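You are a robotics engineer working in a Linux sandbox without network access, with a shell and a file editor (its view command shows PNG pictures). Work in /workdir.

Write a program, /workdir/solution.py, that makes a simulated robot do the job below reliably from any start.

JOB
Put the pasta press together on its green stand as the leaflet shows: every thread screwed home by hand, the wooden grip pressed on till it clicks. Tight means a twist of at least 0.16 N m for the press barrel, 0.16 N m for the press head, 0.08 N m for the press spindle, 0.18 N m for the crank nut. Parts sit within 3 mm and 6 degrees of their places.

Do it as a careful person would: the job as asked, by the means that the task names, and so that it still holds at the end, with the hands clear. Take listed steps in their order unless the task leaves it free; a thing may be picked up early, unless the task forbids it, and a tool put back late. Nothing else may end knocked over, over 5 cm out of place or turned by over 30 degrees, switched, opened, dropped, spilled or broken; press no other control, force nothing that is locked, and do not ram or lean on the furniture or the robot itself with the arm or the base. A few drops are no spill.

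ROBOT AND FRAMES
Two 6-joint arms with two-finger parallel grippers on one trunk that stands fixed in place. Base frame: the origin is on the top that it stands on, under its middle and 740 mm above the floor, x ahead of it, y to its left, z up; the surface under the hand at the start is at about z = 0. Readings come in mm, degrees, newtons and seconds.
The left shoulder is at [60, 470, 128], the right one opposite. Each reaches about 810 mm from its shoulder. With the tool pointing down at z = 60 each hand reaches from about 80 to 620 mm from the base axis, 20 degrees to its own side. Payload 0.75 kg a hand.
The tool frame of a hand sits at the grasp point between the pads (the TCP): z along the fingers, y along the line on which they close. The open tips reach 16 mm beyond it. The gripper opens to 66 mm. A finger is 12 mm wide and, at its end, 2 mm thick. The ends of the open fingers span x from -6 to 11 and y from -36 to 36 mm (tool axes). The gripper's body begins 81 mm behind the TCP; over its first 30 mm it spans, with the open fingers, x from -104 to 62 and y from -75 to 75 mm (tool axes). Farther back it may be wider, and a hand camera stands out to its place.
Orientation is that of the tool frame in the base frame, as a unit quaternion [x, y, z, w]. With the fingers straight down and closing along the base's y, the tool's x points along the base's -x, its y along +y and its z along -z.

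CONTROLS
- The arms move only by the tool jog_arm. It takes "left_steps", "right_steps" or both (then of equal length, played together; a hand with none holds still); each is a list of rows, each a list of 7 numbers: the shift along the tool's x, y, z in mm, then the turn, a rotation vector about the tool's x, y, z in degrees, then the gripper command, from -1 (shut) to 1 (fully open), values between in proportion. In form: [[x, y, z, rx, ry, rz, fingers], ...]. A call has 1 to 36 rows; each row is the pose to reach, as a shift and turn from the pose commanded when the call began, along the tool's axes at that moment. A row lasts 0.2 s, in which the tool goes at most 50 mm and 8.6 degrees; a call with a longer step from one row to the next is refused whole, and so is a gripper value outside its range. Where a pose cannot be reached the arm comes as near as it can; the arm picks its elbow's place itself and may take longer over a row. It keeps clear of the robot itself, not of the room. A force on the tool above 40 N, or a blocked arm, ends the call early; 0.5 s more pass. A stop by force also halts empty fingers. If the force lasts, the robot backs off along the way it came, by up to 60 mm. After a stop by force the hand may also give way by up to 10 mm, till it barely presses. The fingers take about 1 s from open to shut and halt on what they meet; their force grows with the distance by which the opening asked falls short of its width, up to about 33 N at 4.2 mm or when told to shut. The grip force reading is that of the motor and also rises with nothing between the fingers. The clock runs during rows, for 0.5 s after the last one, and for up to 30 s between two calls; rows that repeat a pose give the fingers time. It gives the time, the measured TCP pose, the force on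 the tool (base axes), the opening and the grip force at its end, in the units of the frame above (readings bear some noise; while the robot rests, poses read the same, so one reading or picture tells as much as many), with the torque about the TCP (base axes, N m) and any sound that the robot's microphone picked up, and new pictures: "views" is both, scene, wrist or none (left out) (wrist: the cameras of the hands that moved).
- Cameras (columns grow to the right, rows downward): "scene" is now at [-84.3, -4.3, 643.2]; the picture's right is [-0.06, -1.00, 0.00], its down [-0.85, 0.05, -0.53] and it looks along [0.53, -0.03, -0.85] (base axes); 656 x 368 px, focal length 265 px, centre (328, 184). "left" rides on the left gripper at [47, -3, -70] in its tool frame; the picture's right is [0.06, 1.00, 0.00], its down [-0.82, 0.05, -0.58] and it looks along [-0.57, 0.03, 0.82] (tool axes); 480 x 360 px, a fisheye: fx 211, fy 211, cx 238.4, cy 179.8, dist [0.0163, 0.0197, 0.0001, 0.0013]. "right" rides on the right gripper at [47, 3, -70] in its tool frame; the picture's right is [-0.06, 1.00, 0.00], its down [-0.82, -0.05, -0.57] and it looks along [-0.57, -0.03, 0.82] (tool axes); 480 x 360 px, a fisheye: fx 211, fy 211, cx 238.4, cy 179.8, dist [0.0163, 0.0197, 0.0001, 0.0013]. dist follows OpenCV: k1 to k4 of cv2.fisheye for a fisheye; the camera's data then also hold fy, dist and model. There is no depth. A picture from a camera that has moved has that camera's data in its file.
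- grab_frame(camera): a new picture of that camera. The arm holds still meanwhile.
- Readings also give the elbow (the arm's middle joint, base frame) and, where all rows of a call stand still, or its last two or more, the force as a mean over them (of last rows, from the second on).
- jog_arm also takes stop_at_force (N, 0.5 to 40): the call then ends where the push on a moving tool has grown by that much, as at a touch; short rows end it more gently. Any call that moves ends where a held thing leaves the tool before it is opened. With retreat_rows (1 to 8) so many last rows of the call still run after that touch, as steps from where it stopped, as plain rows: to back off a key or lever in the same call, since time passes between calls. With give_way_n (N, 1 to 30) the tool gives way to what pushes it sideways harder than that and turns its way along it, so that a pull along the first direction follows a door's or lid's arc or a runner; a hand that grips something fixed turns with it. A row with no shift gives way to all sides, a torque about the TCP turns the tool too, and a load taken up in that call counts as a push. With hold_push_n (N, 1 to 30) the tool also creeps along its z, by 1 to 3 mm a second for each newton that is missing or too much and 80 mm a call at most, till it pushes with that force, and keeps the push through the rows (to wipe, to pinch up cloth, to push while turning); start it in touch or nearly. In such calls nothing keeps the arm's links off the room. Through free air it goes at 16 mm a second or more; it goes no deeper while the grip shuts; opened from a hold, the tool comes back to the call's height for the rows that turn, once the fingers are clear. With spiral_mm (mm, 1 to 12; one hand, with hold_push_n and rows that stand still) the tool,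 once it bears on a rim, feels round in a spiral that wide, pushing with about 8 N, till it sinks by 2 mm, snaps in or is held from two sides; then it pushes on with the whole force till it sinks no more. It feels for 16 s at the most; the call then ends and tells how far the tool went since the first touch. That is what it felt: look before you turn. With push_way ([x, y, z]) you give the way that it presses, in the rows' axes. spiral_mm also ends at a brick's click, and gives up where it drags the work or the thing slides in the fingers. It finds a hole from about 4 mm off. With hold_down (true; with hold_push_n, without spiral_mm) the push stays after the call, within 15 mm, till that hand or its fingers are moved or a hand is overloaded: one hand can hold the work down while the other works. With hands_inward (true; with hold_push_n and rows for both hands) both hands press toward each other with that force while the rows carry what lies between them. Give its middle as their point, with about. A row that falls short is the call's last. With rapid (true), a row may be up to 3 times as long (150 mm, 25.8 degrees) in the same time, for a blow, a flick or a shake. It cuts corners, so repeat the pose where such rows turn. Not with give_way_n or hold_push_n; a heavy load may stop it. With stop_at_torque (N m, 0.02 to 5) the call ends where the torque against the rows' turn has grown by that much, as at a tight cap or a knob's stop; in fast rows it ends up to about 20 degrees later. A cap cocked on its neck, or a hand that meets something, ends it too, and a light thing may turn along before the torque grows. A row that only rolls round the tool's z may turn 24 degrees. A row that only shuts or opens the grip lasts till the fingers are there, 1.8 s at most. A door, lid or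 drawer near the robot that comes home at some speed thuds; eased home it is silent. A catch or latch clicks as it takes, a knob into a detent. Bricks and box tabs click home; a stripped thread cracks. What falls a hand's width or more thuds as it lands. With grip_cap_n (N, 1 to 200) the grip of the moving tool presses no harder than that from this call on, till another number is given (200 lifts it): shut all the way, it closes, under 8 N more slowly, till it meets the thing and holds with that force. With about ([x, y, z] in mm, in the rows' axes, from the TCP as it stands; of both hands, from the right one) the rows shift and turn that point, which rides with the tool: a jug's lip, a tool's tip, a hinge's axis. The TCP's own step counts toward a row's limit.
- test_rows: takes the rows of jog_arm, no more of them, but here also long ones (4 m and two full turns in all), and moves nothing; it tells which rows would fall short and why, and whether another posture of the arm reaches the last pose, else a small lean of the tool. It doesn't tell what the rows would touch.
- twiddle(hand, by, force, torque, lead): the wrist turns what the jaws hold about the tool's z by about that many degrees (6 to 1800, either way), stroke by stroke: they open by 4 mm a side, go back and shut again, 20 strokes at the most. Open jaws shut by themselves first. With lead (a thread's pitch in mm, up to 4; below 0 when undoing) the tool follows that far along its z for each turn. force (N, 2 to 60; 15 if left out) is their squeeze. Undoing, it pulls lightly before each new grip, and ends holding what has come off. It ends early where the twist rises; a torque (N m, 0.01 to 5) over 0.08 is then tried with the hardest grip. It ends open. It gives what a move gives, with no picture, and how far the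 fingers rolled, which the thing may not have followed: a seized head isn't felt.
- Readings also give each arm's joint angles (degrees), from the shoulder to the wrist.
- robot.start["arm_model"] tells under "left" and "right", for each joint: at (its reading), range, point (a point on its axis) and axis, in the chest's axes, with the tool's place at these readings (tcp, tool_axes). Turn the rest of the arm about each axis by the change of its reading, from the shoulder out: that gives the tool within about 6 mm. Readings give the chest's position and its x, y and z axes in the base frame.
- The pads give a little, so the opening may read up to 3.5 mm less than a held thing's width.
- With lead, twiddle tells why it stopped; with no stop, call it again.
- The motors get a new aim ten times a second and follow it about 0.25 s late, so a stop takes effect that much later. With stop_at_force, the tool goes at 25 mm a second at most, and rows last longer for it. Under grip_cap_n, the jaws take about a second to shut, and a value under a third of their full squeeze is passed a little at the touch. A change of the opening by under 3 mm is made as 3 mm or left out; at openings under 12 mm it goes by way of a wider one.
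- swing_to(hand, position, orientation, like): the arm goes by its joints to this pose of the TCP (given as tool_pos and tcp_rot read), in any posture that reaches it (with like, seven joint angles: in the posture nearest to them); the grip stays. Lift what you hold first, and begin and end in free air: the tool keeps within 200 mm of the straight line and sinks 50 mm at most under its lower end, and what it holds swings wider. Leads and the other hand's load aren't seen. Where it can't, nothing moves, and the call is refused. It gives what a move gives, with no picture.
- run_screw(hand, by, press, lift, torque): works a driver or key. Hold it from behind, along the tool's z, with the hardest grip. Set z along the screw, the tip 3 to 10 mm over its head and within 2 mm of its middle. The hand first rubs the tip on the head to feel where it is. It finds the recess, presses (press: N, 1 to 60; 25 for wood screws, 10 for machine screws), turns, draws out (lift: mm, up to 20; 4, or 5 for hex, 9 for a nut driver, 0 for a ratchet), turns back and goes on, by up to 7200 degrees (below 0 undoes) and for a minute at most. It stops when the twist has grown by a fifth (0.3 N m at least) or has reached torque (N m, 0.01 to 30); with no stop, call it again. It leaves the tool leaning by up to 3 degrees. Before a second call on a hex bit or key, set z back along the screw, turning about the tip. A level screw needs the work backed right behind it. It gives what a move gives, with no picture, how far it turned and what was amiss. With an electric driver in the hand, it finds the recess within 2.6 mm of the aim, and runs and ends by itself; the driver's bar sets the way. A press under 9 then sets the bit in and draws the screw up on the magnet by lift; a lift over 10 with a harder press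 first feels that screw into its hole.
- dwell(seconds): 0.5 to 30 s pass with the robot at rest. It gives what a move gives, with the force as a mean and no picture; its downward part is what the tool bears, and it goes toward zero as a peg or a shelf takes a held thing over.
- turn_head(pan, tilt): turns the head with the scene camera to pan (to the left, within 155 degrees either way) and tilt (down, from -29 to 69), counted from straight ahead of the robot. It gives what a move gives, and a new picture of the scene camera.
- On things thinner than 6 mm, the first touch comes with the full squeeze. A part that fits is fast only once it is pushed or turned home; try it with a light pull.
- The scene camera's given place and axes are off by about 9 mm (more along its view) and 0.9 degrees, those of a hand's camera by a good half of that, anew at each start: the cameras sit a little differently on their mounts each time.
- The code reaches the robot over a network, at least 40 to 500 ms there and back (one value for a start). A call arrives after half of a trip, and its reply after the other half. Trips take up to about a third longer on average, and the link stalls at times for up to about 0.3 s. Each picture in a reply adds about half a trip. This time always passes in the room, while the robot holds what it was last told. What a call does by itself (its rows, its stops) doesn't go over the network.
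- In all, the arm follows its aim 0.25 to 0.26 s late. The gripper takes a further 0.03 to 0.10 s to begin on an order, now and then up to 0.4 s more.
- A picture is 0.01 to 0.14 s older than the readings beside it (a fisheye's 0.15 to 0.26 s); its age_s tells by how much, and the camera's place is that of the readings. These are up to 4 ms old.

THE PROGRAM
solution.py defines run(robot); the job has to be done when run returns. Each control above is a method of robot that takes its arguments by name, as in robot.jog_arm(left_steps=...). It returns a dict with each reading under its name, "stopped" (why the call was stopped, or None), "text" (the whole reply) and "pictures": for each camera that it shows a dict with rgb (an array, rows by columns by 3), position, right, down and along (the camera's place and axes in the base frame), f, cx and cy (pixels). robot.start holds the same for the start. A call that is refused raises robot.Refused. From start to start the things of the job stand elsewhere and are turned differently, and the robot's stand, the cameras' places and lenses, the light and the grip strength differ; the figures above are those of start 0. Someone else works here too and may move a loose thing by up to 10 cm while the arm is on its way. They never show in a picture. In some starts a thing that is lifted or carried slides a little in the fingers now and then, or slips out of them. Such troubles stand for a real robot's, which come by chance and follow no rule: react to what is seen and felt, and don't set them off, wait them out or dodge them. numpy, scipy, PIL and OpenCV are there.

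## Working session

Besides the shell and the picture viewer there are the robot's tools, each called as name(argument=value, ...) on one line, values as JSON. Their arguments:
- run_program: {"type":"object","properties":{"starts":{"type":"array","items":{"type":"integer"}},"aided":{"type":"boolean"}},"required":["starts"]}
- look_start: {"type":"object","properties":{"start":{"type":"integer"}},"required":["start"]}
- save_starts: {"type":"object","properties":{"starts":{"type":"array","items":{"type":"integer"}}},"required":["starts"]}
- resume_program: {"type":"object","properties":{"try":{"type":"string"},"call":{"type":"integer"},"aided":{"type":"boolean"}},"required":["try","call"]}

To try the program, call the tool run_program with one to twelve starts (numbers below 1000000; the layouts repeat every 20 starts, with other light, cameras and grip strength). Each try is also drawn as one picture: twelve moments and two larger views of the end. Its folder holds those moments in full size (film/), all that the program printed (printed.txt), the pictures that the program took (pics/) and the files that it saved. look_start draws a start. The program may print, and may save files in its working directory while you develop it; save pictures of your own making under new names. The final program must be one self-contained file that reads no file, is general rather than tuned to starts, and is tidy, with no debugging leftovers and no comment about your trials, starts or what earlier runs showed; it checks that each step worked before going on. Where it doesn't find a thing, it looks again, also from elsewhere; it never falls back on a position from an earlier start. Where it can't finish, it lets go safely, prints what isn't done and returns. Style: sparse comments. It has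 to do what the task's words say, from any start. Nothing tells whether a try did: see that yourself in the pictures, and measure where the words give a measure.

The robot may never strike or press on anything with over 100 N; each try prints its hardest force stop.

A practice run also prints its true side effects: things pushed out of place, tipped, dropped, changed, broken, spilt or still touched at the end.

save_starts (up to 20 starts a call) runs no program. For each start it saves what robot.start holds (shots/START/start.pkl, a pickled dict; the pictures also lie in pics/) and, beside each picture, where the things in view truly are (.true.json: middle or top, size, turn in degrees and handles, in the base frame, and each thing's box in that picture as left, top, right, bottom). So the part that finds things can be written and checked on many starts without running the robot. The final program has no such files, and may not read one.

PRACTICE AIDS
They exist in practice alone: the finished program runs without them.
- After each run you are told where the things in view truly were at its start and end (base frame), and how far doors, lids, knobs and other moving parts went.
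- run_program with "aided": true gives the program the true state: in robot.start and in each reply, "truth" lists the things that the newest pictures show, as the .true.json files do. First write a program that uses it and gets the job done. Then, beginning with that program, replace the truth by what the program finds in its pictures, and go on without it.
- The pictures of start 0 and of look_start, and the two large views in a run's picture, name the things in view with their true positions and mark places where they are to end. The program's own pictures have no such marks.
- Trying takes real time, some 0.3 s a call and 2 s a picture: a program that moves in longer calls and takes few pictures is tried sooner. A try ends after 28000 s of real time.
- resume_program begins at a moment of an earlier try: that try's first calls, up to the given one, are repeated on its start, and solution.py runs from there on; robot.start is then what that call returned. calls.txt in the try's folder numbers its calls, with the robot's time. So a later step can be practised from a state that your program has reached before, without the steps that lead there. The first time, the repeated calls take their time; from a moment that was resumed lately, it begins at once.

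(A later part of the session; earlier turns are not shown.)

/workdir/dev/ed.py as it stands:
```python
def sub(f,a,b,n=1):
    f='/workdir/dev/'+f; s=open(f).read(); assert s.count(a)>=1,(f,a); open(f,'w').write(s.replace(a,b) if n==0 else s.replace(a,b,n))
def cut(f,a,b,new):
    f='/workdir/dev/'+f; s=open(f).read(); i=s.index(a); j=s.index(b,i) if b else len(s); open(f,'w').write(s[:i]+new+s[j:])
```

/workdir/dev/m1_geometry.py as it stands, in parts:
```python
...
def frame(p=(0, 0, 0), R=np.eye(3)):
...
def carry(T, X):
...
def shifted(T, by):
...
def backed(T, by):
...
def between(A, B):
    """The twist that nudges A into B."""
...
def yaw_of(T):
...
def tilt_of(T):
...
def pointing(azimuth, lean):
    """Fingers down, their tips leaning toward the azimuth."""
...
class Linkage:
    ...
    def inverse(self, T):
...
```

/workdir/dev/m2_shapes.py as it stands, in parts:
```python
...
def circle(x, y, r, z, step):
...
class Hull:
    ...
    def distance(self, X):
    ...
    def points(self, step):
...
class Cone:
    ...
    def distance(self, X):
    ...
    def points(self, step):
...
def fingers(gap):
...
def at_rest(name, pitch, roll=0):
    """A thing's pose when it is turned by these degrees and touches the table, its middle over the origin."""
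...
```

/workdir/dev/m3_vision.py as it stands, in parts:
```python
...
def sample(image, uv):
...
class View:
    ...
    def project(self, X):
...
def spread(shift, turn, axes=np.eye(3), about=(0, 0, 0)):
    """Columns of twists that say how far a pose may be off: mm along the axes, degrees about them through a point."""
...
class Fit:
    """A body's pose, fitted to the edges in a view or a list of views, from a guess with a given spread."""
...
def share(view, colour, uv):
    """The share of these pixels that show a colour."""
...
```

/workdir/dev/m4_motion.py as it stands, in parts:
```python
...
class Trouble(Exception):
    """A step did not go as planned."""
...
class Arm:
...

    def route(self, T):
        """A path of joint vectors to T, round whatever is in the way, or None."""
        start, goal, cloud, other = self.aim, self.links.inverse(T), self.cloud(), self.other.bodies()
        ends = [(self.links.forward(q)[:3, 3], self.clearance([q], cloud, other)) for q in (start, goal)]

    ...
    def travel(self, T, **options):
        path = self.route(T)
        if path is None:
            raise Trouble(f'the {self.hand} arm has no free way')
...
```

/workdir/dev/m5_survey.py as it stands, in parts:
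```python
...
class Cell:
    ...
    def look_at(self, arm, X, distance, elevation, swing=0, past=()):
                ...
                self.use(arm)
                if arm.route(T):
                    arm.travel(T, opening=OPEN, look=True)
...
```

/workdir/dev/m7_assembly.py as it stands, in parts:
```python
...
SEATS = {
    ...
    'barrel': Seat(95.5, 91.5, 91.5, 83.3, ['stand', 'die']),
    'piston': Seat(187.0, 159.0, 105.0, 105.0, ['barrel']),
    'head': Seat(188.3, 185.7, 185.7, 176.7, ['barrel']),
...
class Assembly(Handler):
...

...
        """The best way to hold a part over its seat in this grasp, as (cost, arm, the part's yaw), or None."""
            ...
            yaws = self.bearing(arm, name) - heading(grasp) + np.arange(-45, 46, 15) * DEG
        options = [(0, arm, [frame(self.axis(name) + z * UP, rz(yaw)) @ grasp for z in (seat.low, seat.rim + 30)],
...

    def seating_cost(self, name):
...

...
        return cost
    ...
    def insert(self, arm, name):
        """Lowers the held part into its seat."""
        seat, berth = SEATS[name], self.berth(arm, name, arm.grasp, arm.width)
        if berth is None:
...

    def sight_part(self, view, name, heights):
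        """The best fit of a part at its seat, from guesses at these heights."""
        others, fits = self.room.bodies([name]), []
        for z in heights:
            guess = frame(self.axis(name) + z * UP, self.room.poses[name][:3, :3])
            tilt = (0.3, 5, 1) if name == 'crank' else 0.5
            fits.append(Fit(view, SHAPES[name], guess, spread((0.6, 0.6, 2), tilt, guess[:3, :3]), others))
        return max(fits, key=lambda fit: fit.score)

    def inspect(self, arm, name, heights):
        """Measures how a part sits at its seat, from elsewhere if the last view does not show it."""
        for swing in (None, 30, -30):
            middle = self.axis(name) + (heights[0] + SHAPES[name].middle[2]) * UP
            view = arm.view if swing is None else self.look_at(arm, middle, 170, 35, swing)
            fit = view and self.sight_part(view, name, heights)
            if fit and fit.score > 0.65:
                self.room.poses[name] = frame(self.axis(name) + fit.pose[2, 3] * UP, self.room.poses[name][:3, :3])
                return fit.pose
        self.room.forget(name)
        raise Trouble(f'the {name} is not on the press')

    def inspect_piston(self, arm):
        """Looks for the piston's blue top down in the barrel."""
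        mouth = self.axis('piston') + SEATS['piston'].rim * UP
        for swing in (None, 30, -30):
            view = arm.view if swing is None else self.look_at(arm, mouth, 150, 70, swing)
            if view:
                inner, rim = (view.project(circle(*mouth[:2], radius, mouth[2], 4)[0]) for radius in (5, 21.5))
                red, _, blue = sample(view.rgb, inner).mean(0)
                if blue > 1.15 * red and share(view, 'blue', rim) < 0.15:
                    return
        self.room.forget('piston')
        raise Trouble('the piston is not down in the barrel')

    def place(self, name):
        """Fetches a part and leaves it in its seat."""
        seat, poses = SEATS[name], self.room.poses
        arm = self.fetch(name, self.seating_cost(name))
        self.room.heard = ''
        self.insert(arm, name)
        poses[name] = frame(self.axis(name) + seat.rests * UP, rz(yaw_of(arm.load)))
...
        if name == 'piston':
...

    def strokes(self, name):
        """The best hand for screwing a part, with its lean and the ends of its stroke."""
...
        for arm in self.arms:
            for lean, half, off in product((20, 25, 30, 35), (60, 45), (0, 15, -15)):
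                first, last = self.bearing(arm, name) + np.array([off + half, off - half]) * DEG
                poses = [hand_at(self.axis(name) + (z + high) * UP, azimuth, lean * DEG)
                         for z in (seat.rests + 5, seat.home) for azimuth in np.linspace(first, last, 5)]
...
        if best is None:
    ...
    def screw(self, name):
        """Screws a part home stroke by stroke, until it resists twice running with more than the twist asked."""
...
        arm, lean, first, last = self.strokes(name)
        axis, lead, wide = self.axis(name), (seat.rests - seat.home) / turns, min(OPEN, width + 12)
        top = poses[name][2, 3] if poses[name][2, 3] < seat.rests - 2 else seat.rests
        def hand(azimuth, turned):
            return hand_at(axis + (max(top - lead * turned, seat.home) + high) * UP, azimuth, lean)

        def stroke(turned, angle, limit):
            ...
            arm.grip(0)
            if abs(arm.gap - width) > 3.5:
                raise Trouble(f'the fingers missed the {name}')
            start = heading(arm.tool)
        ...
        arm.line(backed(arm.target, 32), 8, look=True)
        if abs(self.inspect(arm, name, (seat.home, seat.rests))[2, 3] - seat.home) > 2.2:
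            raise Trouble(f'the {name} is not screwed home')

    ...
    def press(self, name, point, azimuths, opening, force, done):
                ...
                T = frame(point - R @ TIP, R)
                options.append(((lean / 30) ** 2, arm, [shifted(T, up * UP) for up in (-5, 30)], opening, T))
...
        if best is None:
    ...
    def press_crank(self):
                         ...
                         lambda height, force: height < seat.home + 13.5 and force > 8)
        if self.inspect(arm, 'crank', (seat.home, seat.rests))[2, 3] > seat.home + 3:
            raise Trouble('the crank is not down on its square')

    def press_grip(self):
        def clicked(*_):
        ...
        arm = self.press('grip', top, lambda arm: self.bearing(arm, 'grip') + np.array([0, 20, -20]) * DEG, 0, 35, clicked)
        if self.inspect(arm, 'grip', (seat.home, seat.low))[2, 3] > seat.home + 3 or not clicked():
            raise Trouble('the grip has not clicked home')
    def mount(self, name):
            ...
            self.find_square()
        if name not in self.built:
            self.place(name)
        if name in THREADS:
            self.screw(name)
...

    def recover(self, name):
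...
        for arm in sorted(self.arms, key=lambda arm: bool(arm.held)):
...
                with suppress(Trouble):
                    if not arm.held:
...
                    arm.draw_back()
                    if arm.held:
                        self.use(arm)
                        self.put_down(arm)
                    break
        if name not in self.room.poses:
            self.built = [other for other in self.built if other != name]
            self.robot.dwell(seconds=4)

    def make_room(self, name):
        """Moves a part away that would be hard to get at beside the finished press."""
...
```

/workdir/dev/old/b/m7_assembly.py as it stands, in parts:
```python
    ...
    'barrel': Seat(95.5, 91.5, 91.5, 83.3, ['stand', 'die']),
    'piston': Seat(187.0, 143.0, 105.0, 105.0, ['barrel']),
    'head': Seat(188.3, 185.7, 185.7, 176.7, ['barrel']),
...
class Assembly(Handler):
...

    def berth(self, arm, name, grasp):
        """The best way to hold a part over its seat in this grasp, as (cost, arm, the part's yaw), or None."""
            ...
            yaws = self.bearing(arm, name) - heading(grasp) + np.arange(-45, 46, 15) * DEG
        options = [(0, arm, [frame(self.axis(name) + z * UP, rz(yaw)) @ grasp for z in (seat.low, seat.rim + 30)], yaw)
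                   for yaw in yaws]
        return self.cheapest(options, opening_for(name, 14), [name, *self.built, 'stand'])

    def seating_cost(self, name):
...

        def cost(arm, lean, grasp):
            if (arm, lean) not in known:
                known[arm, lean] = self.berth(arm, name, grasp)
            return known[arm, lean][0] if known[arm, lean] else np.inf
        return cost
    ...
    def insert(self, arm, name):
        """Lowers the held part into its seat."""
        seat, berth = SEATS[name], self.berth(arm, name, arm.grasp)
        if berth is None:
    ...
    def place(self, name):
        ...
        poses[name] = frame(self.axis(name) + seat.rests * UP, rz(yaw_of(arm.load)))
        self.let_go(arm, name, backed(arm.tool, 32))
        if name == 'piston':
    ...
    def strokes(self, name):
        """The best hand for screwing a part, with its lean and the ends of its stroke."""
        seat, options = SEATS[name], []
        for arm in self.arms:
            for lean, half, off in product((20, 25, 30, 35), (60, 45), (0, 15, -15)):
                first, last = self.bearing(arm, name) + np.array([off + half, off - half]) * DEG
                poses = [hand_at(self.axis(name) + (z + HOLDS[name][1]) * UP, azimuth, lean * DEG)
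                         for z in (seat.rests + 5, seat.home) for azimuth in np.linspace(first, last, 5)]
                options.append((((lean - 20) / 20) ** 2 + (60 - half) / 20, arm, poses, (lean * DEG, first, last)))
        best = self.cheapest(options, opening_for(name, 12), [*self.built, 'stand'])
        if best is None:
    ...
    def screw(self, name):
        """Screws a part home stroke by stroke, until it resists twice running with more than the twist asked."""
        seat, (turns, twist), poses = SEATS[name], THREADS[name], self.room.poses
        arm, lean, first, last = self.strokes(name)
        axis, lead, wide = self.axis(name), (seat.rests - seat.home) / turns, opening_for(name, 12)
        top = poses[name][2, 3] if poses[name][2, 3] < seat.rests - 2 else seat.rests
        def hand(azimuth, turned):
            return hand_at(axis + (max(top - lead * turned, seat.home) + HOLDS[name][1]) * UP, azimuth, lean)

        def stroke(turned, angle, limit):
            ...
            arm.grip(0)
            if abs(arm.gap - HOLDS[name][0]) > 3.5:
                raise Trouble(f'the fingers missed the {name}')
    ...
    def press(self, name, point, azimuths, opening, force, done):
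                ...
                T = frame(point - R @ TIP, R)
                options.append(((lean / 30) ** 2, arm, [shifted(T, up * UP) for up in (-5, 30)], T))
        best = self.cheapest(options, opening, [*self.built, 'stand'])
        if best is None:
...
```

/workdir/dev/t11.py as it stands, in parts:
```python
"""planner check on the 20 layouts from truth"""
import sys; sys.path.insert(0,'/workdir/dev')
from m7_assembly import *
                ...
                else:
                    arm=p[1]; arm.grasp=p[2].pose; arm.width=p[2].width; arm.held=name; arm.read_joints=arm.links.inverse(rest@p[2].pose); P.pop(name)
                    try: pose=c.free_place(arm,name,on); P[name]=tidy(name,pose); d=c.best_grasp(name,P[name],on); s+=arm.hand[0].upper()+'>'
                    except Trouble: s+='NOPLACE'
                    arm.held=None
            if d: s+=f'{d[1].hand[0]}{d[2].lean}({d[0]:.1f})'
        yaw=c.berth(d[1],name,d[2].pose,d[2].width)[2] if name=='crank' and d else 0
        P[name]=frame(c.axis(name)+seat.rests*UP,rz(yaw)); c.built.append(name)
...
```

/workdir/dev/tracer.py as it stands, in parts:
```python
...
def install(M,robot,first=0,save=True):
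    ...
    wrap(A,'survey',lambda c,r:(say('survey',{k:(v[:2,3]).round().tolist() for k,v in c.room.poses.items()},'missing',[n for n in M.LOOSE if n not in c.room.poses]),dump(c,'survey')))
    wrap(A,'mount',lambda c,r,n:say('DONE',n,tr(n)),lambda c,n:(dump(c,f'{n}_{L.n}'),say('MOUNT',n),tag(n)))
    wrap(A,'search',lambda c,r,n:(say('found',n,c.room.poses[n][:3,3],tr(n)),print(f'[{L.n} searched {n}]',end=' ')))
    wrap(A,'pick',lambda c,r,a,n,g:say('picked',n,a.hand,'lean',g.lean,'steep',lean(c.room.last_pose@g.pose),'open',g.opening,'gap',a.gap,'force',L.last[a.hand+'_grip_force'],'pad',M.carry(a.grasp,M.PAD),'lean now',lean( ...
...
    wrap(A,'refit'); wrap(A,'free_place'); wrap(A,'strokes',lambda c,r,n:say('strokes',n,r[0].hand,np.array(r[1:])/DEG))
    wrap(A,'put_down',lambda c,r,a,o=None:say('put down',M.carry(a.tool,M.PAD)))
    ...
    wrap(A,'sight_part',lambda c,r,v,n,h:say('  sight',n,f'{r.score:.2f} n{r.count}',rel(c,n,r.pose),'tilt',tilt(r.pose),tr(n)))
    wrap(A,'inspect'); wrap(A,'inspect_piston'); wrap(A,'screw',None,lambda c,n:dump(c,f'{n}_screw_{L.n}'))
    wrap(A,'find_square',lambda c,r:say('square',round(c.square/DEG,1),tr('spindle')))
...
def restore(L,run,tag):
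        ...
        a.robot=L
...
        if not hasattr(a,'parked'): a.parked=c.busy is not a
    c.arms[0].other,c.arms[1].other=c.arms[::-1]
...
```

```bash
cd /workdir/dev; cat > m6_handling.py <<'EOF'
from m5_survey import *


# ---------------------------------------------------------------- picking up and putting down

PAD = np.array([2.0, 0.0, 10.0])
STEEPEST = 52

# Where the pads take a part, as (width, height up its axis): when it stands, when it lies, and if need be.
HOLDS = {
    'die': [(40.6, 14), (40.6, 13), (40.6, 8)],
    'barrel': [(44, 78), (44, 50), (45, 94), (58, 6)],
    'piston': [(36.8, 45), (36.8, 42), (36.8, 15)],
    'head': [(56.5, 11), (56.5, 11)],
    'spindle': [(24.2, 50), (24.2, 50), (12.5, 25)],
    'nut': [(24, 10.5), (24, 10), (24, 6)],
    'grip': [(23.2, 38), (23.2, 38)],
}
CRANK_HOLDS = [(17.5, frame((25, 0, 9.5))), (17.5, frame((48, 0, 9.5))), (9, frame((42, 0, 4.5), rx(90 * DEG)))]
CRANK_SETTINGS = [(0,), (-62,), (0, 50), (0, -50)]

# The tool's pose in the part's frame, the width held, the fingers' lean from the part's axis, their opening before.
Grasp = namedtuple('Grasp', 'pose width lean opening')


def hand_at(point, azimuth, lean, roll=0.0):
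    """The tool's pose with the pads at a point."""
    R = pointing(azimuth, lean) @ rz(roll)
    return frame(point - R @ PAD, R)


def heading(T):
    """The azimuth that a tool's fingers lean toward."""
    return np.arctan2(-T[0, 1], T[1, 1])


def steepness(T):
    """Degrees by which a tool's fingers are off straight down."""
    return 180 - tilt_of(T) / DEG


def tidy(name, T):
    """A resting part's pose with its free turn fixed: x along the base's if it stands, else downward."""
    tilt = tilt_of(T) / DEG
    if name == 'crank':
        return frame(T[:3, 3], rz(yaw_of(T))) if tilt < 8 else T
    if not 8 < tilt < 172:
        return frame(T[:3, 3], ry(np.pi * (tilt > 90)))
    return frame(T[:3, 3], rz(np.arctan2(T[1, 2], T[0, 2])) @ ry(tilt * DEG))


@lru_cache(None)
def family(name, lying, shifting):
    """All grasps that may seat a part, or that may at least shift it."""
    if name == 'crank':
        holds, azimuths = (CRANK_HOLDS, (0, 180)) if shifting else (CRANK_HOLDS[:1], (0,))
    else:
        holds = [(width, frame(z * UP)) for width, z in (HOLDS[name] if shifting else [HOLDS[name][lying]])]
        azimuths = range(0, 360, 15)
    leans = range(0, 181, 10) if shifting else range(0, 36, 5) if name == 'crank' else range(15, 76, 5)
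    found = []
    for (width, at), lean, roll in product(holds, leans, (0, 180) if shifting else (0,)):
        poses = [at @ hand_at(0, azimuth * DEG, lean * DEG, roll * DEG) for azimuth in azimuths]
        if SHAPES[name].distance(carry(poses[0], fingers(round(width + 5)).cloud)).min() > 0:
            found += [Grasp(T, width, lean, min(OPEN, width + 18)) for T in poses]
    return found


def setting(name, grasp):
    """The best way to set a part down in a grasp, as (cost, its pose). From the odd ones the crank tips over flat."""
    options = []
    for rank, way in enumerate(CRANK_SETTINGS if name == 'crank' else LOOSE[name][1]):
        for spin in (0,) if name == 'crank' else np.array([0, np.pi]) - heading(grasp):
            rest = at_rest(name, *way) @ frame(R=rz(spin))
            steep = steepness(rest @ grasp)
            if steep < 90:
                rest[2, 3] += max(0, 1 - carry(rest @ grasp, fingers(30).cloud)[:, 2].min())
                low = carry(rest @ grasp, GRIPPER.cloud)[:, 2].min() < 9 or steep > STEEPEST + 3
                options.append((3 * min(rank, 1) + rank + (steep / 60) ** 2 + 20 * low, rest))
    return min(options, key=lambda option: option[0], default=(np.inf, None))


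def grasps(name, pose, floor, shifting):
    """(cost, grasp) for those grasps of a resting part that come from above and stay off the floor."""
    tilt, down, found = tilt_of(pose) / DEG, -pose[2, :3], []
    for grasp in family(name, tilt > 45, shifting):
        steep, across = steepness(pose @ grasp.pose), grasp.pose[:3, 1]
        skew = abs(np.arcsin(down @ across)) / DEG
        if steep > STEEPEST or skew > 31:
            continue
        room = carry(pose @ grasp.pose, fingers(round(grasp.opening)).cloud)[:, 2].min() - floor
        sink = min(room - 0.3, grasp.width / 7 * np.sin(tilt * DEG))
        if sink > -2:
            T = shifted(grasp.pose, sink * (down - across * (down @ across)))
            if shifting:
                cost = (steep / 45) ** 2 + ((carry(T, PAD) - SHAPES[name].middle) ** 2).sum() / 40 ** 2 + setting(name, T)[0]
            else:
                cost = ((grasp.lean - 20 - 0.39 * tilt) / 25) ** 2
            found.append((cost + (skew / 18) ** 2, grasp._replace(pose=T)))
    return found


def strain(arm, poses):
    """How near its joints' limits an arm comes in these poses; infinite beyond them."""
    path = np.array([arm.links.inverse(T) for T in poses])
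    slack = np.minimum(path - JOINT_LOW, JOINT_HIGH - path).min(0)
    if slack.min() < 0:
        return np.inf
    return (np.clip(1 - slack / (20 * DEG), 0, 1) ** 2).sum() + 0.3 * (path[:, 3] ** 2).max() + 0.03 * (path[:, 5] ** 2).max()


def approach(T):
    return [backed(T, by) for by in (0, 25, 60)]


class Handler(Cell):
    def __init__(self, robot):
        super().__init__(robot)
        self.built = []

    def crowding(self, arm, poses, opening, skip):
        """How near a hand comes to other things in these poses; infinite if too near."""
        body = arm.clearance([arm.links.inverse(T) for T in poses], GRIPPER.cloud)
        if body < 7:
            return np.inf
        tips = self.room.clearance(np.vstack([carry(T, fingers(round(opening)).cloud) for T in poses]), skip, table=False)
        return np.inf if tips < -1 else max(0, 1 - body / 30) + max(0, 1 - tips / 12) + max(0, 3 - tips)

    def cheapest(self, options, skip=()):
        """The best of (cost, arm, the hand's poses, its opening, result), as (cost, arm, result), or None."""
        options = [(cost + strain(arm, poses), arm, poses, *rest) for cost, arm, poses, *rest in options if cost < np.inf]
        best = None
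        for cost, arm, poses, opening, result in sorted(options, key=lambda option: option[0]):
            if cost >= (best[0] if best else np.inf):
                break
            cost += self.crowding(arm, poses, opening, skip)
            if cost < (best[0] if best else np.inf):
                best = (cost, arm, result)
        return best

    def best_grasp(self, name, pose, onward=None):
        """The best hand and grasp for a part; onward(arm, grasp) is the cost of what follows."""
        floor = self.room.floor(carry(pose, SHAPES[name].middle))
        options = [(cost + extra + (onward(arm, grasp) if onward else 0), arm, approach(pose @ grasp.pose), opening,
                    grasp._replace(opening=opening))
                   for cost, grasp in grasps(name, pose, floor, onward is None) for arm in self.arms
                   for extra, opening in ((0, grasp.opening), (0.7, min(OPEN, grasp.width + 8)))]
        return self.cheapest(options, [name])

    def refit(self, arm, name, slack):
        """Checks a part's place in the arm's last view, and looks for it there if it has gone."""
        poses = self.room.poses
        like, pose = self.confirm(name, poses[name], [arm.view], slack)
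        if like is not None and like > 0.55:
            poses[name] = tidy(name, pose)
            return
        self.room.forget(name)
        self.locate([name], [arm.view])
        raise Trouble(f'the {name} is not where it was')

    def glance(self, arm, name):
        """Notes other things that have turned up in the arm's last view."""
        self.locate([other for other in LOOSE if other not in (name, 'spindle', *self.built)], [arm.view])

    def in_hand(self, arm):
        """Measures how the held part sits in the fingers, in the arm's last view."""
        name, tool = arm.held, arm.view.tool
        pad, axes, others, fits = carry(tool, PAD), tool[:3, :3], self.room.bodies([name]), []
        for pivot, slip in [(0, 0)] + [(p, s) for s in (0, 6, -6) for p in (10, -10, 22, -22, 0, 36, -36)]:
            guess = tool @ frame(PAD, ry(pivot * DEG)) @ frame(-PAD) @ inv(arm.grasp)
            guess = shifted(guess, -slip * guess[:3, 2])
            basis = spread(np.array([1.5, 0.5, 1.5]), np.array([0.7, 3.0, 0.7]), axes, about=pad - guess[:3, 3])
            fits.append(Fit(arm.view, SHAPES[name], guess, basis, others, reach=12))
            if fits[0].score > 0.75 and fits[0].surprise < 3:
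                break
        fit = max(fits, key=lambda fit: fit.score)
        if fit.score < 0.65:
            raise Trouble(f'the {name} cannot be made out in the fingers')
        arm.grasp = inv(fit.pose) @ tool
        return fit

    def pick(self, arm, name, grasp):
        poses = self.room.poses
        self.use(arm)
        arm.travel(backed(poses[name] @ grasp.pose, 60), opening=grasp.opening, look=True)
        self.refit(arm, name, 2)
        self.glance(arm, name)
        if self.crowding(arm, approach(poses[name] @ grasp.pose)[:2], arm.opening, [name]) == np.inf:
            raise Trouble(f'something is in the way of the {name}')
        arm.line(backed(poses[name] @ grasp.pose, 22), 9, look=True)
        self.refit(arm, name, 1)
        T = poses[name] @ grasp.pose
        arm.settle(backed(T, 20), PAD, 1.5, 4)
        arm.line(shifted(T, UP), 4)
        arm.settle(T, PAD, 1.0, 1.5)
        arm.grip(0)
        part = poses[name]
        self.room.forget(name)
        if abs(arm.gap - grasp.width) > 3.5:
            raise Trouble(f'the fingers missed the {name}')
        held = inv(arm.tool) @ part
        held[1, 3] -= carry(held, carry(grasp.pose, PAD))[1]
        arm.held, arm.grasp, arm.width = name, inv(held), arm.gap
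        off = shifted(T, 12 * UP)
        arm.follow(slide(T, off, 4) + slide(off, backed(off, 45), 9), look=True)
        self.in_hand(arm)

    def free_place(self, arm, name, onward):
        """A clear place on the table for the held part, from which its next grasp is a good one."""
        here, rest, best, tried = arm.load[:2, 3], setting(name, arm.grasp)[1], (np.inf, None), 0
        spots = sorted(((x, y) for x in range(130, 451, 40) for y in range(-280, 361, 40)),
                       key=lambda spot: np.linalg.norm(spot - here) + 2 * np.hypot(spot[0] - 230, spot[1]))
        for spot in spots if rest is not None else ():
            if (np.linalg.norm(spot - self.room.poses['stand'][:2, 3]) < 135
                    or self.room.clearance(np.array([[*spot, 10.0]]), table=False) < 35):
                continue
            for yaw in np.arange(0, 360, 30) * DEG:
                pose = frame((*spot, 0), rz(yaw)) @ rest
                cost = strain(arm, approach(pose @ arm.grasp))
                if cost > min(best[0], 2) or self.room.clearance(carry(pose, SHAPES[name].cloud), table=False) < 22:
                    continue
                cost += self.crowding(arm, approach(pose @ arm.grasp), min(OPEN, arm.width + 14), [name])
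                if cost < best[0]:
                    then = self.best_grasp(name, tidy(name, pose), onward)
                    best = min(best, (cost + (then[0] if then else 6), pose), key=lambda option: option[0])
            tried += best[1] is not None
            if best[0] < 1.2 + 0.3 * tried:
                break
        if best[1] is None:
            raise Trouble(f'there is no free place for the {name}')
        return best[1]

    def put_down(self, arm, onward=None):
        """Sets the held part on the table, if it can in the way it usually rests."""
        name = arm.held
        for _ in range(3):
            pose = self.free_place(arm, name, onward)
            arm.travel(shifted(pose @ arm.grasp, 50 * UP), look=True)
            with suppress(Trouble):
                self.in_hand(arm)
            self.glance(arm, name)
            if self.room.clearance(carry(pose, SHAPES[name].cloud), table=False) > 15:
                break
        T = pose @ arm.grasp
        arm.line(shifted(T, 8 * UP), 8)
        arm.settle(shifted(T, 7 * UP), PAD, 3, 2)
        arm.line(shifted(T, -1.5 * UP), 2.5)
        self.room.poses[name] = tidy(name, frame((*arm.load[:2, 3], pose[2, 3]), pose[:3, :3]))
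        self.let_go(arm, backed(T, 55))
        if name == 'crank' and tilt_of(pose) > 8 * DEG:
            self.room.forget(name)

    def let_go(self, arm, away):
        arm.held = None
        arm.grip(min(OPEN, arm.width + 14))
        arm.line(away, 8, look=True)

    def resting(self, name):
        """A part's pose, after a search if it is not known."""
        poses = self.room.poses
        if name not in poses:
            self.search(name)
        poses[name] = tidy(name, poses[name])
        return poses[name]

    def shift(self, name, onward=None):
        """Moves a part to a better place on the table."""
        plan = self.best_grasp(name, self.resting(name))
        if plan is None:
            raise Trouble(f'no hand can take the {name} where it lies')
        self.pick(plan[1], name, plan[2])
        self.put_down(plan[1], onward)

    def fetch(self, name, onward):
        """Takes a part in a grasp that suits what follows, by way of the table if need be. Returns the arm."""
        for patience in (1.5, 3.0, np.inf, np.inf):
            pose = self.resting(name)
            plan = self.best_grasp(name, pose, onward)
            detour = None if plan and plan[0] < patience else self.best_grasp(name, pose)
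            if plan and (detour is None or plan[0] < detour[0] + patience - 0.3):
                self.pick(plan[1], name, plan[2])
                return plan[1]
            self.shift(name, onward)
        raise Trouble(f'the {name} cannot be taken the right way')
EOF
python3 - <<'EOF'
import sys; sys.path.insert(0,'/workdir/dev')
from ed import *
f='m7_assembly.py'
sub(f,"'piston': Seat(187.0, 143.0,","'piston': Seat(187.0, 159.0,")
sub(f,'''    def berth(self, arm, name, grasp):''','''    def berth(self, arm, name, grasp, width):''')
sub(f,'''        options = [(0, arm, [frame(self.axis(name) + z * UP, rz(yaw)) @ grasp for z in (seat.low, seat.rim + 30)], yaw)
                   for yaw in yaws]
        return self.cheapest(options, opening_for(name, 14), [name, *self.built, 'stand'])''','''        options = [(0, arm, [frame(self.axis(name) + z * UP, rz(yaw)) @ grasp for z in (seat.low, seat.rim + 30)],
                    min(OPEN, width + 14), yaw) for yaw in yaws]
        return self.cheapest(options, [name, *self.built, 'stand'])''')
sub(f,'''        def cost(arm, lean, grasp):
            if (arm, lean) not in known:
                known[arm, lean] = self.berth(arm, name, grasp)
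            return known[arm, lean][0] if known[arm, lean] else np.inf''','''        def cost(arm, grasp):
            kind = arm, grasp.lean, round(carry(grasp.pose, PAD)[2] / 5)
            if kind not in known:
                known[kind] = self.berth(arm, name, grasp.pose, grasp.width)
            return known[kind][0] if known[kind] else np.inf''')
sub(f,"self.berth(arm, name, arm.grasp)","self.berth(arm, name, arm.grasp, arm.width)")
sub(f,"self.let_go(arm, name, backed(arm.tool, 32))","self.let_go(arm, backed(arm.tool, 32))")
sub(f,'''        seat, options = SEATS[name], []
        for arm in self.arms:''','''        seat, (width, high), options = SEATS[name], HOLDS[name][0], []
        for arm in self.arms:''')
sub(f,"(z + HOLDS[name][1]) * UP, azimuth, lean * DEG)","(z + high) * UP, azimuth, lean * DEG)")
sub(f,'''                options.append((((lean - 20) / 20) ** 2 + (60 - half) / 20, arm, poses, (lean * DEG, first, last)))
        best = self.cheapest(options, opening_for(name, 12), [*self.built, 'stand'])''','''                cost = ((lean - 20) / 20) ** 2 + (60 - half) / 20
                options.append((cost, arm, poses, min(OPEN, width + 12), (lean * DEG, first, last)))
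        best = self.cheapest(options, [*self.built, 'stand'])''')
sub(f,"seat, (turns, twist), poses = SEATS[name], THREADS[name], self.room.poses","seat, (turns, twist), (width, high), poses = SEATS[name], THREADS[name], HOLDS[name][0], self.room.poses")
sub(f,"/ turns, opening_for(name, 12)","/ turns, min(OPEN, width + 12)")
sub(f,"seat.home) + HOLDS[name][1]) * UP","seat.home) + high) * UP")
sub(f,"abs(arm.gap - HOLDS[name][0]) > 3.5","abs(arm.gap - width) > 3.5")
sub(f,"for up in (-5, 30)], T))\n        best = self.cheapest(options, opening, [*self.built, 'stand'])","for up in (-5, 30)], opening, T))\n        best = self.cheapest(options, [*self.built, 'stand'])")
cut(f,"    def recover(self, name):","    def make_room",'''    def recover(self, name):
        """Draws the hands back and empties them."""
        for arm in sorted(self.arms, key=lambda arm: bool(arm.held)):
            for _ in range(0 if arm.parked else 3):
                with suppress(Trouble):
                    if not arm.held:
                        arm.grip(min(OPEN, max(arm.opening, arm.gap + 14)))
                    arm.draw_back()
                    if arm.held:
                        self.use(arm)
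                        self.put_down(arm)
                    break
        if name not in self.room.poses:
            self.built = [other for other in self.built if other != name]
            self.robot.dwell(seconds=4)

''')
f='tracer.py'
sub(f,"lambda c,r,n,near:","lambda c,r,n:")
sub(f,"'lean',lean(g),'gap'","'lean',g.lean,'steep',lean(c.room.last_pose@g.pose),'open',g.opening,'gap'")
sub(f,"lambda c,a,n,g:say('pick',n,a.hand,c.room.poses[n][:3,3],'q',a.links.inverse(c.room.poses[n]@g)/DEG))","lambda c,a,n,g:(setattr(c.room,'last_pose',c.room.poses[n]),say('pick',n,a.hand,c.room.poses[n][:3,3],'tilt',tilt(c.room.poses[n]),'q',a.links.inverse(c.room.poses[n]@g.pose)/DEG)))")
sub(f,"        if not hasattr(a,'parked')","        if not hasattr(a,'width'): a.width=a.gap\n        if not hasattr(a,'parked')")
sub(f,"    wrap(A,'refit');","    wrap(A,'examine',lambda c,r,n,p:say('  examine',n,p,r and (M.carry(c.room.poses[n],M.SHAPES[n].middle),tilt(c.room.poses[n])),tr(n)))\n    wrap(A,'refit');")
f='t11.py'
sub(f,"arm.grasp=p[2]; arm.held=name; arm.read_joints=arm.links.inverse(rest@p[2])","arm.grasp=p[2].pose; arm.width=p[2].width; arm.held=name; arm.read_joints=arm.links.inverse(rest@p[2].pose)")
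sub(f,"c.free_place(arm,name,rest,on)","c.free_place(arm,name,on)")
sub(f,"{np.degrees(np.arccos(-d[2][2,2])):.0f}","{d[2].lean}")
sub(f,"c.berth(d[1],name,d[2])[2]","c.berth(d[1],name,d[2].pose,d[2].width)[2]")
EOF
grep -n "opening_for\|HOLDS" m7_assembly.py; python3 t11.py 0
```

```text
194:        seat, (width, high), options = SEATS[name], HOLDS[name][0], []
209:        seat, (turns, twist), (width, high), poses = SEATS[name], THREADS[name], HOLDS[name][0], self.room.posesTraceback (most recent call last):
  File "/workdir/dev/t11.py", line 24, in <module>
    rest=P[name]=tidy(name,P[name]); on=c.seating_cost(name); d=c.best_grasp(name,rest,on); s+=' '+name[:2]+':'
                                                                ~~~~~~~~~~~~^^^^^^^^^^^^^^
  File "/workdir/dev/m6_handling.py", line 146, in best_grasp
    for cost, grasp in grasps(name, pose, floor, onward is None) for arm in self.arms
                       ~~~~~~^^^^^^^^^^^^^^^^^^^^^^^^^^^^^^^^^^^
  File "/workdir/dev/m6_handling.py", line 86, in grasps
    for grasp in family(name, tilt > 45, shifting):
                 ~~~~~~^^^^^^^^^^^^^^^^^^^^^^^^^^^
  File "/workdir/dev/m6_handling.py", line 58, in family
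    holds = [(width, frame(z * UP)) for width, z in (HOLDS[name] if shifting else [HOLDS[name][lying]])]
                                                                                   ~~~~~~~~~~~^^^^^^^
TypeError: list indices must be integers or slices, not numpy.bool
```

```bash
cd /workdir/dev; sed -i 's/family(name, tilt > 45, shifting)/family(name, int(tilt > 45), shifting)/' m6_handling.py; python3 t11.py 0
```

```text
0 [350. -20.]  di:l15(0.1) ba:l65(1.3)/r20,120 pi:l25(0.2) he:l25(0.0)/r20,120 sp:L>l55(0.8)/r30,120 cr:R>r25(0.3) nu:r25(0.2)/r30,120 gr:r50(0.1) 2
1 [350.  80.]  di:l15(0.1) ba:r75(5.3)/l20,120 pi:l20(0.0) he:l15(0.1)/l20,120 sp:r60(0.4)/l20,120 cr:l15(0.6) nu:r40(1.2)/l20,120 gr:r60(1.0) 1
2 [350. -20.]  di:r15(0.1) ba:l65(2.3)/r20,120 pi:l25(0.2) he:l20(0.2)/r20,120 sp:l55(0.5)/r30,120 cr:R>r30(0.4) nu:r25(0.1)/r30,120 gr:r55(0.5) 1
3 [350.  30.]  di:l25(0.2) ba:l60(2.1)/l20,120 pi:l20(0.0) he:l15(0.1)/l20,120 sp:r55(0.4)/l25,120 cr:r35(1.5) nu:STUCK/l25,120 gr:l55(0.2) 3
4 [300. 130.]  di:l20(0.0) ba:l55(0.9)/l20,120 pi:l15(0.0) he:l15(0.1)/l20,120 sp:l75(2.9)/l20,120 cr:R>l20(0.2) nu:l20(0.4)/l20,120 gr:r60(1.3) 1
5 [300. -20.]  di:l15(0.1) ba:L>l60(0.8)/l20,120 pi:l20(0.1) he:l15(0.2)/r20,120 sp:r75(2.6)/r25,120 cr:r20(0.9) nu:r20(0.5)/r20,120 gr:r55(0.8) 2
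6 [350.  30.]  di:l15(0.1) ba:L>r60(1.2)/l20,120 pi:l20(0.1) he:l15(0.1)/l20,120 sp:r70(1.4)/l25,120 cr:r35(0.9) nu:r35(0.6)/l25,120 gr:r55(0.4) 1
7 [350. -20.]  di:r30(0.4) ba:r55(2.3)/r20,120 pi:l25(0.1) he:l20(0.2)/r20,120 sp:R>l55(0.8)/r30,120 cr:R>r25(0.3) nu:r25(0.2)/r30,120 gr:r75(2.6) 2
8 [300. -20.]  di:l15(0.1) ba:l70(1.6)/l20,120 pi:r20(0.0) he:l20(0.1)/r20,120 sp:r55(0.4)/r25,120 cr:l30(0.3) nu:r20(0.2)/r20,120 gr:R>l65(0.7) 1
9 [300.  80.]  di:l15(0.2) ba:l70(1.9)/l20,120 pi:l15(0.0) he:l20(0.2)/l20,120 sp:l75(2.8)/l20,120 cr:l20(0.1) nu:r35(0.8)/l20,120 gr:r55(1.8) 1
11 [300.  30.]  di:l20(0.3) ba:l70(1.8)/r20,120 pi:l20(0.0) he:l15(0.4)/l20,120 sp:l55(0.8)/l20,120 cr:l20(0.4) nu:l15(0.3)/l20,120 gr:r50(0.1) 1
12 [300.  80.]  di:l20(0.0) ba:l60(0.8)/l20,120 pi:l20(0.1) he:l15(0.0)/l20,120 sp:l65(2.0)/l20,120 cr:R>l10(0.9) nu:l30(0.7)/l20,120 gr:r50(0.2) 1
13 [300. -20.]  di:l15(0.1) ba:r65(1.8)/l20,120 pi:l20(0.0) he:r20(0.1)/r20,120 sp:R>l65(0.9)/r25,120 cr:r20(0.5) nu:r20(0.1)/r20,120 gr:r70(1.3) 2
14 [300.  30.]  di:l15(0.1) ba:l60(1.9)/r20,120 pi:l35(0.8) he:l15(0.1)/l20,120 sp:l75(2.7)/l20,120 cr:r30(1.3) nu:r30(0.4)/l20,120 gr:r55(0.4) 1
15 [300. 130.]  di:l20(0.5) ba:L>r60(0.8)/l20,120 pi:l15(0.1) he:l15(0.1)/l20,120 sp:L>r55(0.4)/l20,120 cr:R>l20(0.1) nut:?/l20,120 gr:r55(0.3) 2
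16 [300. -20.]  di:r20(0.0) ba:r70(2.0)/l20,120 pi:l20(0.0) he:l15(0.1)/r20,120 sp:r70(1.6)/r25,120 cr:l30(0.9) nu:r20(0.1)/r20,120 gr:r55(0.8) 1
17 [300.  30.]  di:l20(0.0) ba:l60(0.9)/r20,120 pi:l20(0.2) he:r20(0.0)/l20,120 sp:r55(0.6)/l20,120 cr:l30(0.6) nu:l20(0.1)/l20,120 gr:r50(0.1) 1
18 [350. -20.]  di:l15(0.1) ba:l55(0.6)/r20,120 pi:l25(0.3) he:l25(0.3)/r20,120 sp:r55(0.3)/r30,120 cr:L>r25(0.5) nu:l30(0.4)/r30,120 gr:R>r60(0.8) 2
19 [350. -20.]  di:l15(0.0) ba:l75(1.7)/r20,120 pi:r20(0.0) he:r25(0.0)/r20,120 sp:R>l55(0.8)/r30,120 cr:L>r25(0.8) nu:r25(0.3)/r30,120 gr:r60(1.6) 1
```

```bash
cd /workdir; for f in runs/038_*/trace.txt runs/037_*/trace.txt; do awk -v f=$f '/MOUNT/{n=$4} / seat /{t[n]++; if($0 ~ /\[ *-?0\. +-?0\. +-?0\. *\]/) z[n]++} END{s=""; for(k in z) s=s" "k":"z[k]"/"t[k]; print f, s}' $f; done; grep -c " side " runs/038_*/trace.txt; grep -c "in hand" runs/038_*/trace.txt
```

```text
runs/038_start100/trace.txt  crank:3/14
runs/038_start101/trace.txt 
runs/038_start102/trace.txt 
runs/038_start103/trace.txt 
runs/038_start104/trace.txt  grip:6/6
runs/038_start105/trace.txt  grip:2/8
runs/037_start9/trace.txt 
runs/038_start100/trace.txt:29
runs/038_start101/trace.txt:12
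runs/038_start102/trace.txt:3
runs/038_start103/trace.txt:19
runs/038_start104/trace.txt:26
runs/038_start105/trace.txt:25
runs/038_start100/trace.txt:39
runs/038_start101/trace.txt:19
runs/038_start102/trace.txt:7
runs/038_start103/trace.txt:30
runs/038_start104/trace.txt:40
runs/038_start105/trace.txt:35
```

```bash
cd /workdir; awk '/MOUNT crank/{p=1} /MOUNT nut/{p=0} p' runs/038_start100/trace.txt | grep -E "seat|side|sunk" | cut -c1-110 | head -30; awk '/MOUNT grip/{p=1} p' runs/038_start105/trace.txt | grep -E "seat|side|sunk" | cut -c1-110
```

```text
414 908s   seat [-0.9  0.2 -0.5]
415 908s   seat [-0.9 -0.2 -0.6]
415 908s   side 0.77 n97 s1.0 foot [ -2.9   0.5 260.4] tilt 0.5 pad [24.8 -0.1 10.6] lean 34
417 910s   seat [-0.7  0.3 -0.6]
418 910s   seat [-0.6 -0.   0.1]
418 910s   side 0.87 n98 s0.9 foot [ -1.7  -0.6 253.8] tilt 0.5 pad [25.2 -0.2  8.3] lean 34
428 920s   seat [-1.1  0.3 -0.5]
429 920s   seat [0.6 1.  2. ]
429 920s   side 0.76 n104 s1.2 foot [  0.7  -0.3 240. ] tilt 1.0 pad [25.  -0.1  7. ] lean 35
429 920s  sunk False head -40 aim z 234.5
430 927s   seat [-0.8  0.2 -0.4]
431 927s   seat [0. 0. 0.]
431 927s   side 0.76 n106 s2.6 foot [  0.3  -0.  238.3] tilt 1.1 pad [25.2 -0.3  4.3] lean 34
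431 927s  sunk False head -41 aim z 236.2
432 930s   seat [-0.5  0.1 -0.5]
433 930s   seat [0. 0. 0.]
433 930s   side 0.84 n79 s2.7 foot [ -1.   -0.4 266.8] tilt 0.8 pad [25.  -0.1  4.1] lean 34
435 932s   seat [-1.1  0.7 -0.8]
436 932s   seat [0. 0. 0.]
436 932s   side 0.83 n86 s3.5 foot [  1.3  -0.3 254.7] tilt 0.9 pad [25.5 -0.   2.6] lean 34
446 942s   seat [-0.9  0.6 -0.6]
447 942s   seat [ 0.2 -0.9 -0.1]
447 942s   side 0.40 n108 s2.7 foot [  0.4  -0.4 228.5] tilt 2.2 pad [24.5 -0.2  9.8] lean 35
447 942s  sunk True head -41 aim z 225.5
489 1210s   seat [0. 0. 0.]
490 1210s   seat [ 0.6 -4.2  0.5]
490 1210s   side 0.78 n61 s1.5 foot [ -0.5   0.  291.9] tilt 0.2 pad [ 0.9 -0.3 36.5] lean 61
492 1212s   seat [0. 0. 0.]
493 1212s   seat [ 0.8 -4.1  0.2]
493 1212s   side 0.82 n62 s2.0 foot [ -0.6   0.9 275.2] tilt 0.2 pad [ 0.7 -0.3 39.8] lean 61
498 1219s   seat [ 2.1 -3.1 -0. ]
499 1219s   seat [ 0.9 -3.3  0. ]
499 1219s   side 0.93 n62 s0.6 foot [ -2.2   0.6 261.5] tilt 0.2 pad [ 2.8 -0.1 37.2] lean 60
499 1219s  sunk False head 72 aim z 263.4
500 1227s   seat [ 2.  -2.5 -0.1]
501 1227s   seat [ 0.8 -2.3  0. ]
501 1227s   side 0.94 n61 s0.5 foot [ -0.6  -0.2 256.3] tilt 1.5 pad [ 2.6 -0.  37.2] lean 59
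501 1227s  sunk True head 72 aim z 262.4
```

```bash
cd /workdir/dev; cat > t19.py <<'EOF'
import sys; sys.path.insert(0,'/workdir/dev')
from logger import load
for run in sys.argv[1:]:
    L=load('/workdir/runs/'+run); last={}; s=''
    for n,kw,r,tag in L:
        for t in r.get('truth') or []:
            if t['name'] in('press crank','press spindle','press head','press barrel') and t['centre'][2]>120 and tag in('crank','nut','grip'):
                k=t['name'][6:8]; v=round(t['yaw'])
                if abs(last.get(k,999)-v)>=1 and (k!='cr' or t['centre'][2]<250): s+=f" {kw['n']}{tag[0]}:{k}{v}"; last[k]=v
    print(run,s)
EOF
python3 t19.py 038_start100 038_start105 038_start104 037_start9; tail -5 ../runs/038_start105/printed.txt
```

```text
038_start100  380c:ba-106 380c:he119 380c:sp-38 430c:sp-41 446c:cr-40 448c:cr-41 574n:cr-42 610g:cr-41 622g:cr-42
038_start105  332c:ba-123 332c:he33 332c:sp30 356c:cr30 364c:cr31 365c:cr30 468n:sp31 474n:cr27 474n:sp27 478n:sp28 502g:cr28 503g:cr27 508g:cr28
038_start104  375c:ba-99 375c:he-137 375c:sp-66 417c:cr-66 417c:sp-68 419c:cr-68 425c:cr-67 428c:cr-68 529n:cr-69 529n:sp-69 534n:sp-68 540n:cr-68 540n:sp-67 544n:cr-70 544n:sp-69 564g:cr-69 564g:sp-68 565g:cr-68 566g:cr-65 566g:sp-65 568g:cr-59 568g:sp-59 569g:cr-36 569g:sp-36
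037_start9  346c:ba8 346c:he24 346c:sp-98 368c:cr-98 492n:cr-96 492n:sp-95 498n:cr-97 498n:sp-96 503n:cr-100 503n:sp-99 504n:cr-99 560g:cr-100
[grip hung] The pasta press is put together.
```

```bash
cd /workdir/dev; python3 - <<'EOF'
import sys; sys.path.insert(0,'/workdir/dev')
from ed import *
f='m7_assembly.py'
cut(f,"    def sight_part(self","    def strokes(",'''    def sight_part(self, view, name, heights):
        """The best fit of a part at its seat, from guesses at these heights."""
        others, fits, R = self.room.bodies([name]), [], self.room.poses[name][:3, :3]
        for z in heights:
            tilt = (0.3, 5, 1) if name == 'crank' else 0.5
            fits.append(Fit(view, SHAPES[name], frame(self.axis(name) + z * UP, R), spread((0.6, 0.6, 2), tilt, R), others))
        return max(fits, key=lambda fit: fit.score)

    def inspect(self, name, heights, view=None):
        """Measures how high a part sits at its seat, from elsewhere if this view does not show it."""
        poses, middle = self.room.poses, self.axis(name) + (heights[0] + SHAPES[name].middle[2]) * UP
        for swing in (None, 30, -30):
            view = view if swing is None else self.view_of(middle, 170, 35, swing)
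            fit = view and self.sight_part(view, name, heights)
            if fit and fit.score > 0.65:
                poses[name] = frame(self.axis(name) + fit.pose[2, 3] * UP, poses[name][:3, :3])
                return fit.pose[2, 3]
        self.room.forget(name)
        raise Trouble(f'the {name} is not on the press')

    def inspect_piston(self, view):
        """Looks for the piston's blue top down in the barrel."""
        mouth = self.axis('piston') + SEATS['piston'].rim * UP
        for swing in (None, 30, -30):
            view = view if swing is None else self.view_of(mouth + 2 * UP, 150, 70, swing)
            if view:
                inner, rim = (view.project(circle(*mouth[:2], radius, mouth[2], 4)[0]) for radius in (5, 21.5))
                red, _, blue = sample(view.rgb, inner).mean(0)
                if blue > 1.15 * red and share(view, 'blue', rim) < 0.15:
                    return
        self.room.poses['piston'][2, 3] = mouth[2]
        self.room.forget('piston')
        raise Trouble('the piston is not down in the barrel')

    def accept(self, name, yaw=0.0, view=None):
        """Checks that a part has come to rest in its seat."""
        seat = SEATS[name]
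        self.room.poses[name] = frame(self.axis(name) + seat.rests * UP, rz(yaw))
        if name == 'piston':
            self.inspect_piston(view)
        else:
            self.inspect(name, (seat.rests, seat.rim, seat.home), view)
        self.built.append(name)

    def place(self, name):
        """Fetches a part and leaves it in its seat. One that was lost over its seat is looked for there first."""
        room, mouth = self.room, self.axis(name) + (SEATS[name].rim - 3) * UP
        seen = room.last_seen.get(name, np.zeros(3))
        if name not in room.poses and np.linalg.norm((seen - mouth - 35 * UP) / [60, 60, 75]) < 1:
            with suppress(Trouble):
                if name != 'crank':
                    return self.accept(name)
            self.examine(name, mouth)
        arm = self.fetch(name, self.seating_cost(name))
        room.heard = ''
        self.insert(arm, name)
        yaw = yaw_of(arm.load)
        room.poses[name] = arm.load
        self.let_go(arm, backed(arm.tool, 32))
        self.accept(name, yaw, arm.view)

''')
sub(f,'''        if abs(self.inspect(arm, name, (seat.home, seat.rests))[2, 3] - seat.home) > 2.2:
            raise''','''        height = self.inspect(name, (seat.home, seat.rests), arm.view)
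        if height > seat.rests - 2:
            self.built.remove(name)
        if abs(height - seat.home) > 2.2:
            raise''')
sub(f,"self.inspect(arm, 'crank', (seat.home, seat.rests))[2, 3] >","self.inspect('crank', (seat.home, seat.rests), arm.view) >")
sub(f,"self.inspect(arm, 'grip', (seat.home, seat.low))[2, 3] >","self.inspect('grip', (seat.home, seat.low), arm.view) >")
sub(f,'''    def press_grip(self):''','''    def sight_crank(self):
        """Measures where the mounted crank points. Returns by how much it has turned since it was last seen."""
        crank, others = self.room.poses['crank'], self.room.bodies(['crank'])
        for swing in (0, 40, -40):
            view = self.view_of(carry(crank, (45, 0, 14)), 170, 50, swing)
            if view:
                fits = [Fit(view, SHAPES['crank'], crank @ frame(R=rz(turn * DEG)), spread(0.8, (0.3, 0.3, 4)), others, 12)
                        for turn in range(-48, 49, 8)]
                fit = max(fits, key=lambda fit: fit.score)
                if fit.score > 0.65:
                    self.room.poses['crank'] = frame(crank[:3, 3], rz(yaw_of(fit.pose)))
                    return between(crank, fit.pose)[5]
        raise Trouble('the crank cannot be made out on the press')

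    def press_grip(self):''')
sub(f,'''        if name not in self.built:
            self.place(name)
''','''        if name == 'grip' and self.sight_crank() > 5 * DEG:
            # Tightening the nut draws the spindle tight as well.
            self.screw('nut')
            self.sight_crank()
        if name not in self.built:
            self.place(name)
''')
f='m4_motion.py'
sub(f,'''    def route(self, T):
        """A path of joint vectors to T, round whatever is in the way, or None."""
        start, goal, cloud, other = self.aim, self.links.inverse(T), self.cloud(), self.other.bodies()
''','''    def route(self, T, opening=None):
        """A path of joint vectors to T, round whatever is in the way, or None."""
        start, goal, other = self.aim, self.links.inverse(T), self.other.bodies()
        cloud = self.cloud(max(self.opening, opening or 0))
''')
sub(f,"path = self.route(T)\n","path = self.route(T, options.get('opening'))\n")
sub('m5_survey.py',"if arm.route(T):","if arm.route(T, OPEN):")
f='tracer.py'
sub(f,"wrap(A,'inspect');","wrap(A,'sight_crank',lambda c,r:say('crank turned',round(r/DEG,1),round(M.yaw_of(c.room.poses['crank'])/DEG,1),tr('crank'))); wrap(A,'inspect');")
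EOF
python3 -c "import m7_assembly"
cat > exp.py <<'EOF'
import sys; sys.path.insert(0, '/workdir/dev')
import m7_assembly as M, tracer as T
from m7_assembly import *
def run(robot):
    L=T.install(M,robot); c=T.restore(L,'038_start100','survey')
    for name in ('die','nut','piston','head'):
        try:
            plan=c.best_grasp(name,c.resting(name),lambda arm,g:abs(g.lean-20)/10)
            arm=plan[1]; c.pick(arm,name,plan[2])
            s=SIDE[arm.hand]
            X=np.array([170,30*s,200.])
            Tq=hand_at(X,-s*np.pi/2,75*DEG)
            arm.travel(Tq,look=True)
            L.tag='under '+name
            c.look_at(arm.other,X,130,15,-s*-15)
            L.tag=''
            c.use(arm); c.put_down(arm)
        except Trouble as e: print(name,e); c.recover(name)
EOF
cp exp.py ../solution.py; grep survey ../runs/038_start100/trace.txt | cut -c1-300
```

```text
23 75s survey {'leaflet': [559.0, -111.0], 'stand': [357.0, -21.0], 'barrel': [157.0, 143.0], 'crank': [481.0, -20.0], 'piston': [287.0, 239.0], 'holder': [426.0, -171.0], 'head': [207.0, -123.0], 'grip': [167.0, -262.0], 'die': [442.0, 325.0], 'nut': [434.0, -316.0], 'spindle': [512.0, 71.0]} missi
```

```bash
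cd /workdir; sed -i 's/75\*DEG/88*DEG/' dev/exp.py; cp dev/exp.py solution.py
```

```text
(no output)
```

resume_program(try="038_start100", call=23, aided=true)

```text
start 100: the program ran to its end; ended at 221 s after 57 calls; force stops 0; side effects: none; picture: runs/039_start100/film.png
truly, at the start (base frame, mm): spaghetti die middle [434.0, 326.0, 8.0], turned 26.0 degrees; blue piston middle [279.0, 239.0, 31.0], turned -145.0 degrees; press crank middle [485.0, -53.0, 17.0], turned -72.0 degrees; press barrel middle [202.0, 147.0, 27.0], turned 4.0 degrees; press head middle [200.0, -122.0, 17.0], turned 103.0 degrees; press spindle middle [467.0, 89.0, 13.0], turned -24.0 degrees; crank nut middle [429.0, -314.0, 7.0], turned 126.0 degrees; wooden crank grip middle [187.0, -266.0, 12.0], turned 170.0 degrees; spindle holder middle [420.0, -170.0, 16.0], turned -90.0 degrees; pasta press leaflet middle [641.0, -103.0, 133.0], turned -88.0 degrees
truly, at the end (base frame, mm): spaghetti die middle [204.0, -1.0, 8.0], turned -50.0 degrees; blue piston middle [121.0, -1.0, 31.0], turned -159.0 degrees; press crank middle [485.0, -53.0, 17.0], turned -72.0 degrees; press barrel middle [202.0, 147.0, 27.0], turned 4.0 degrees; press head middle [201.0, -81.0, 17.0], turned 58.0 degrees; press spindle middle [467.0, 89.0, 13.0], turned -24.0 degrees; crank nut middle [514.0, -365.0, 7.0], turned 130.0 degrees; wooden crank grip middle [187.0, -266.0, 12.0], turned 170.0 degrees; spindle holder middle [420.0, -170.0, 16.0], turned -90.0 degrees; pasta press leaflet middle [641.0, -103.0, 133.0], turned -88.0 degrees
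[45 refit: the nut is not where it was] nut the nut is not where it was
```

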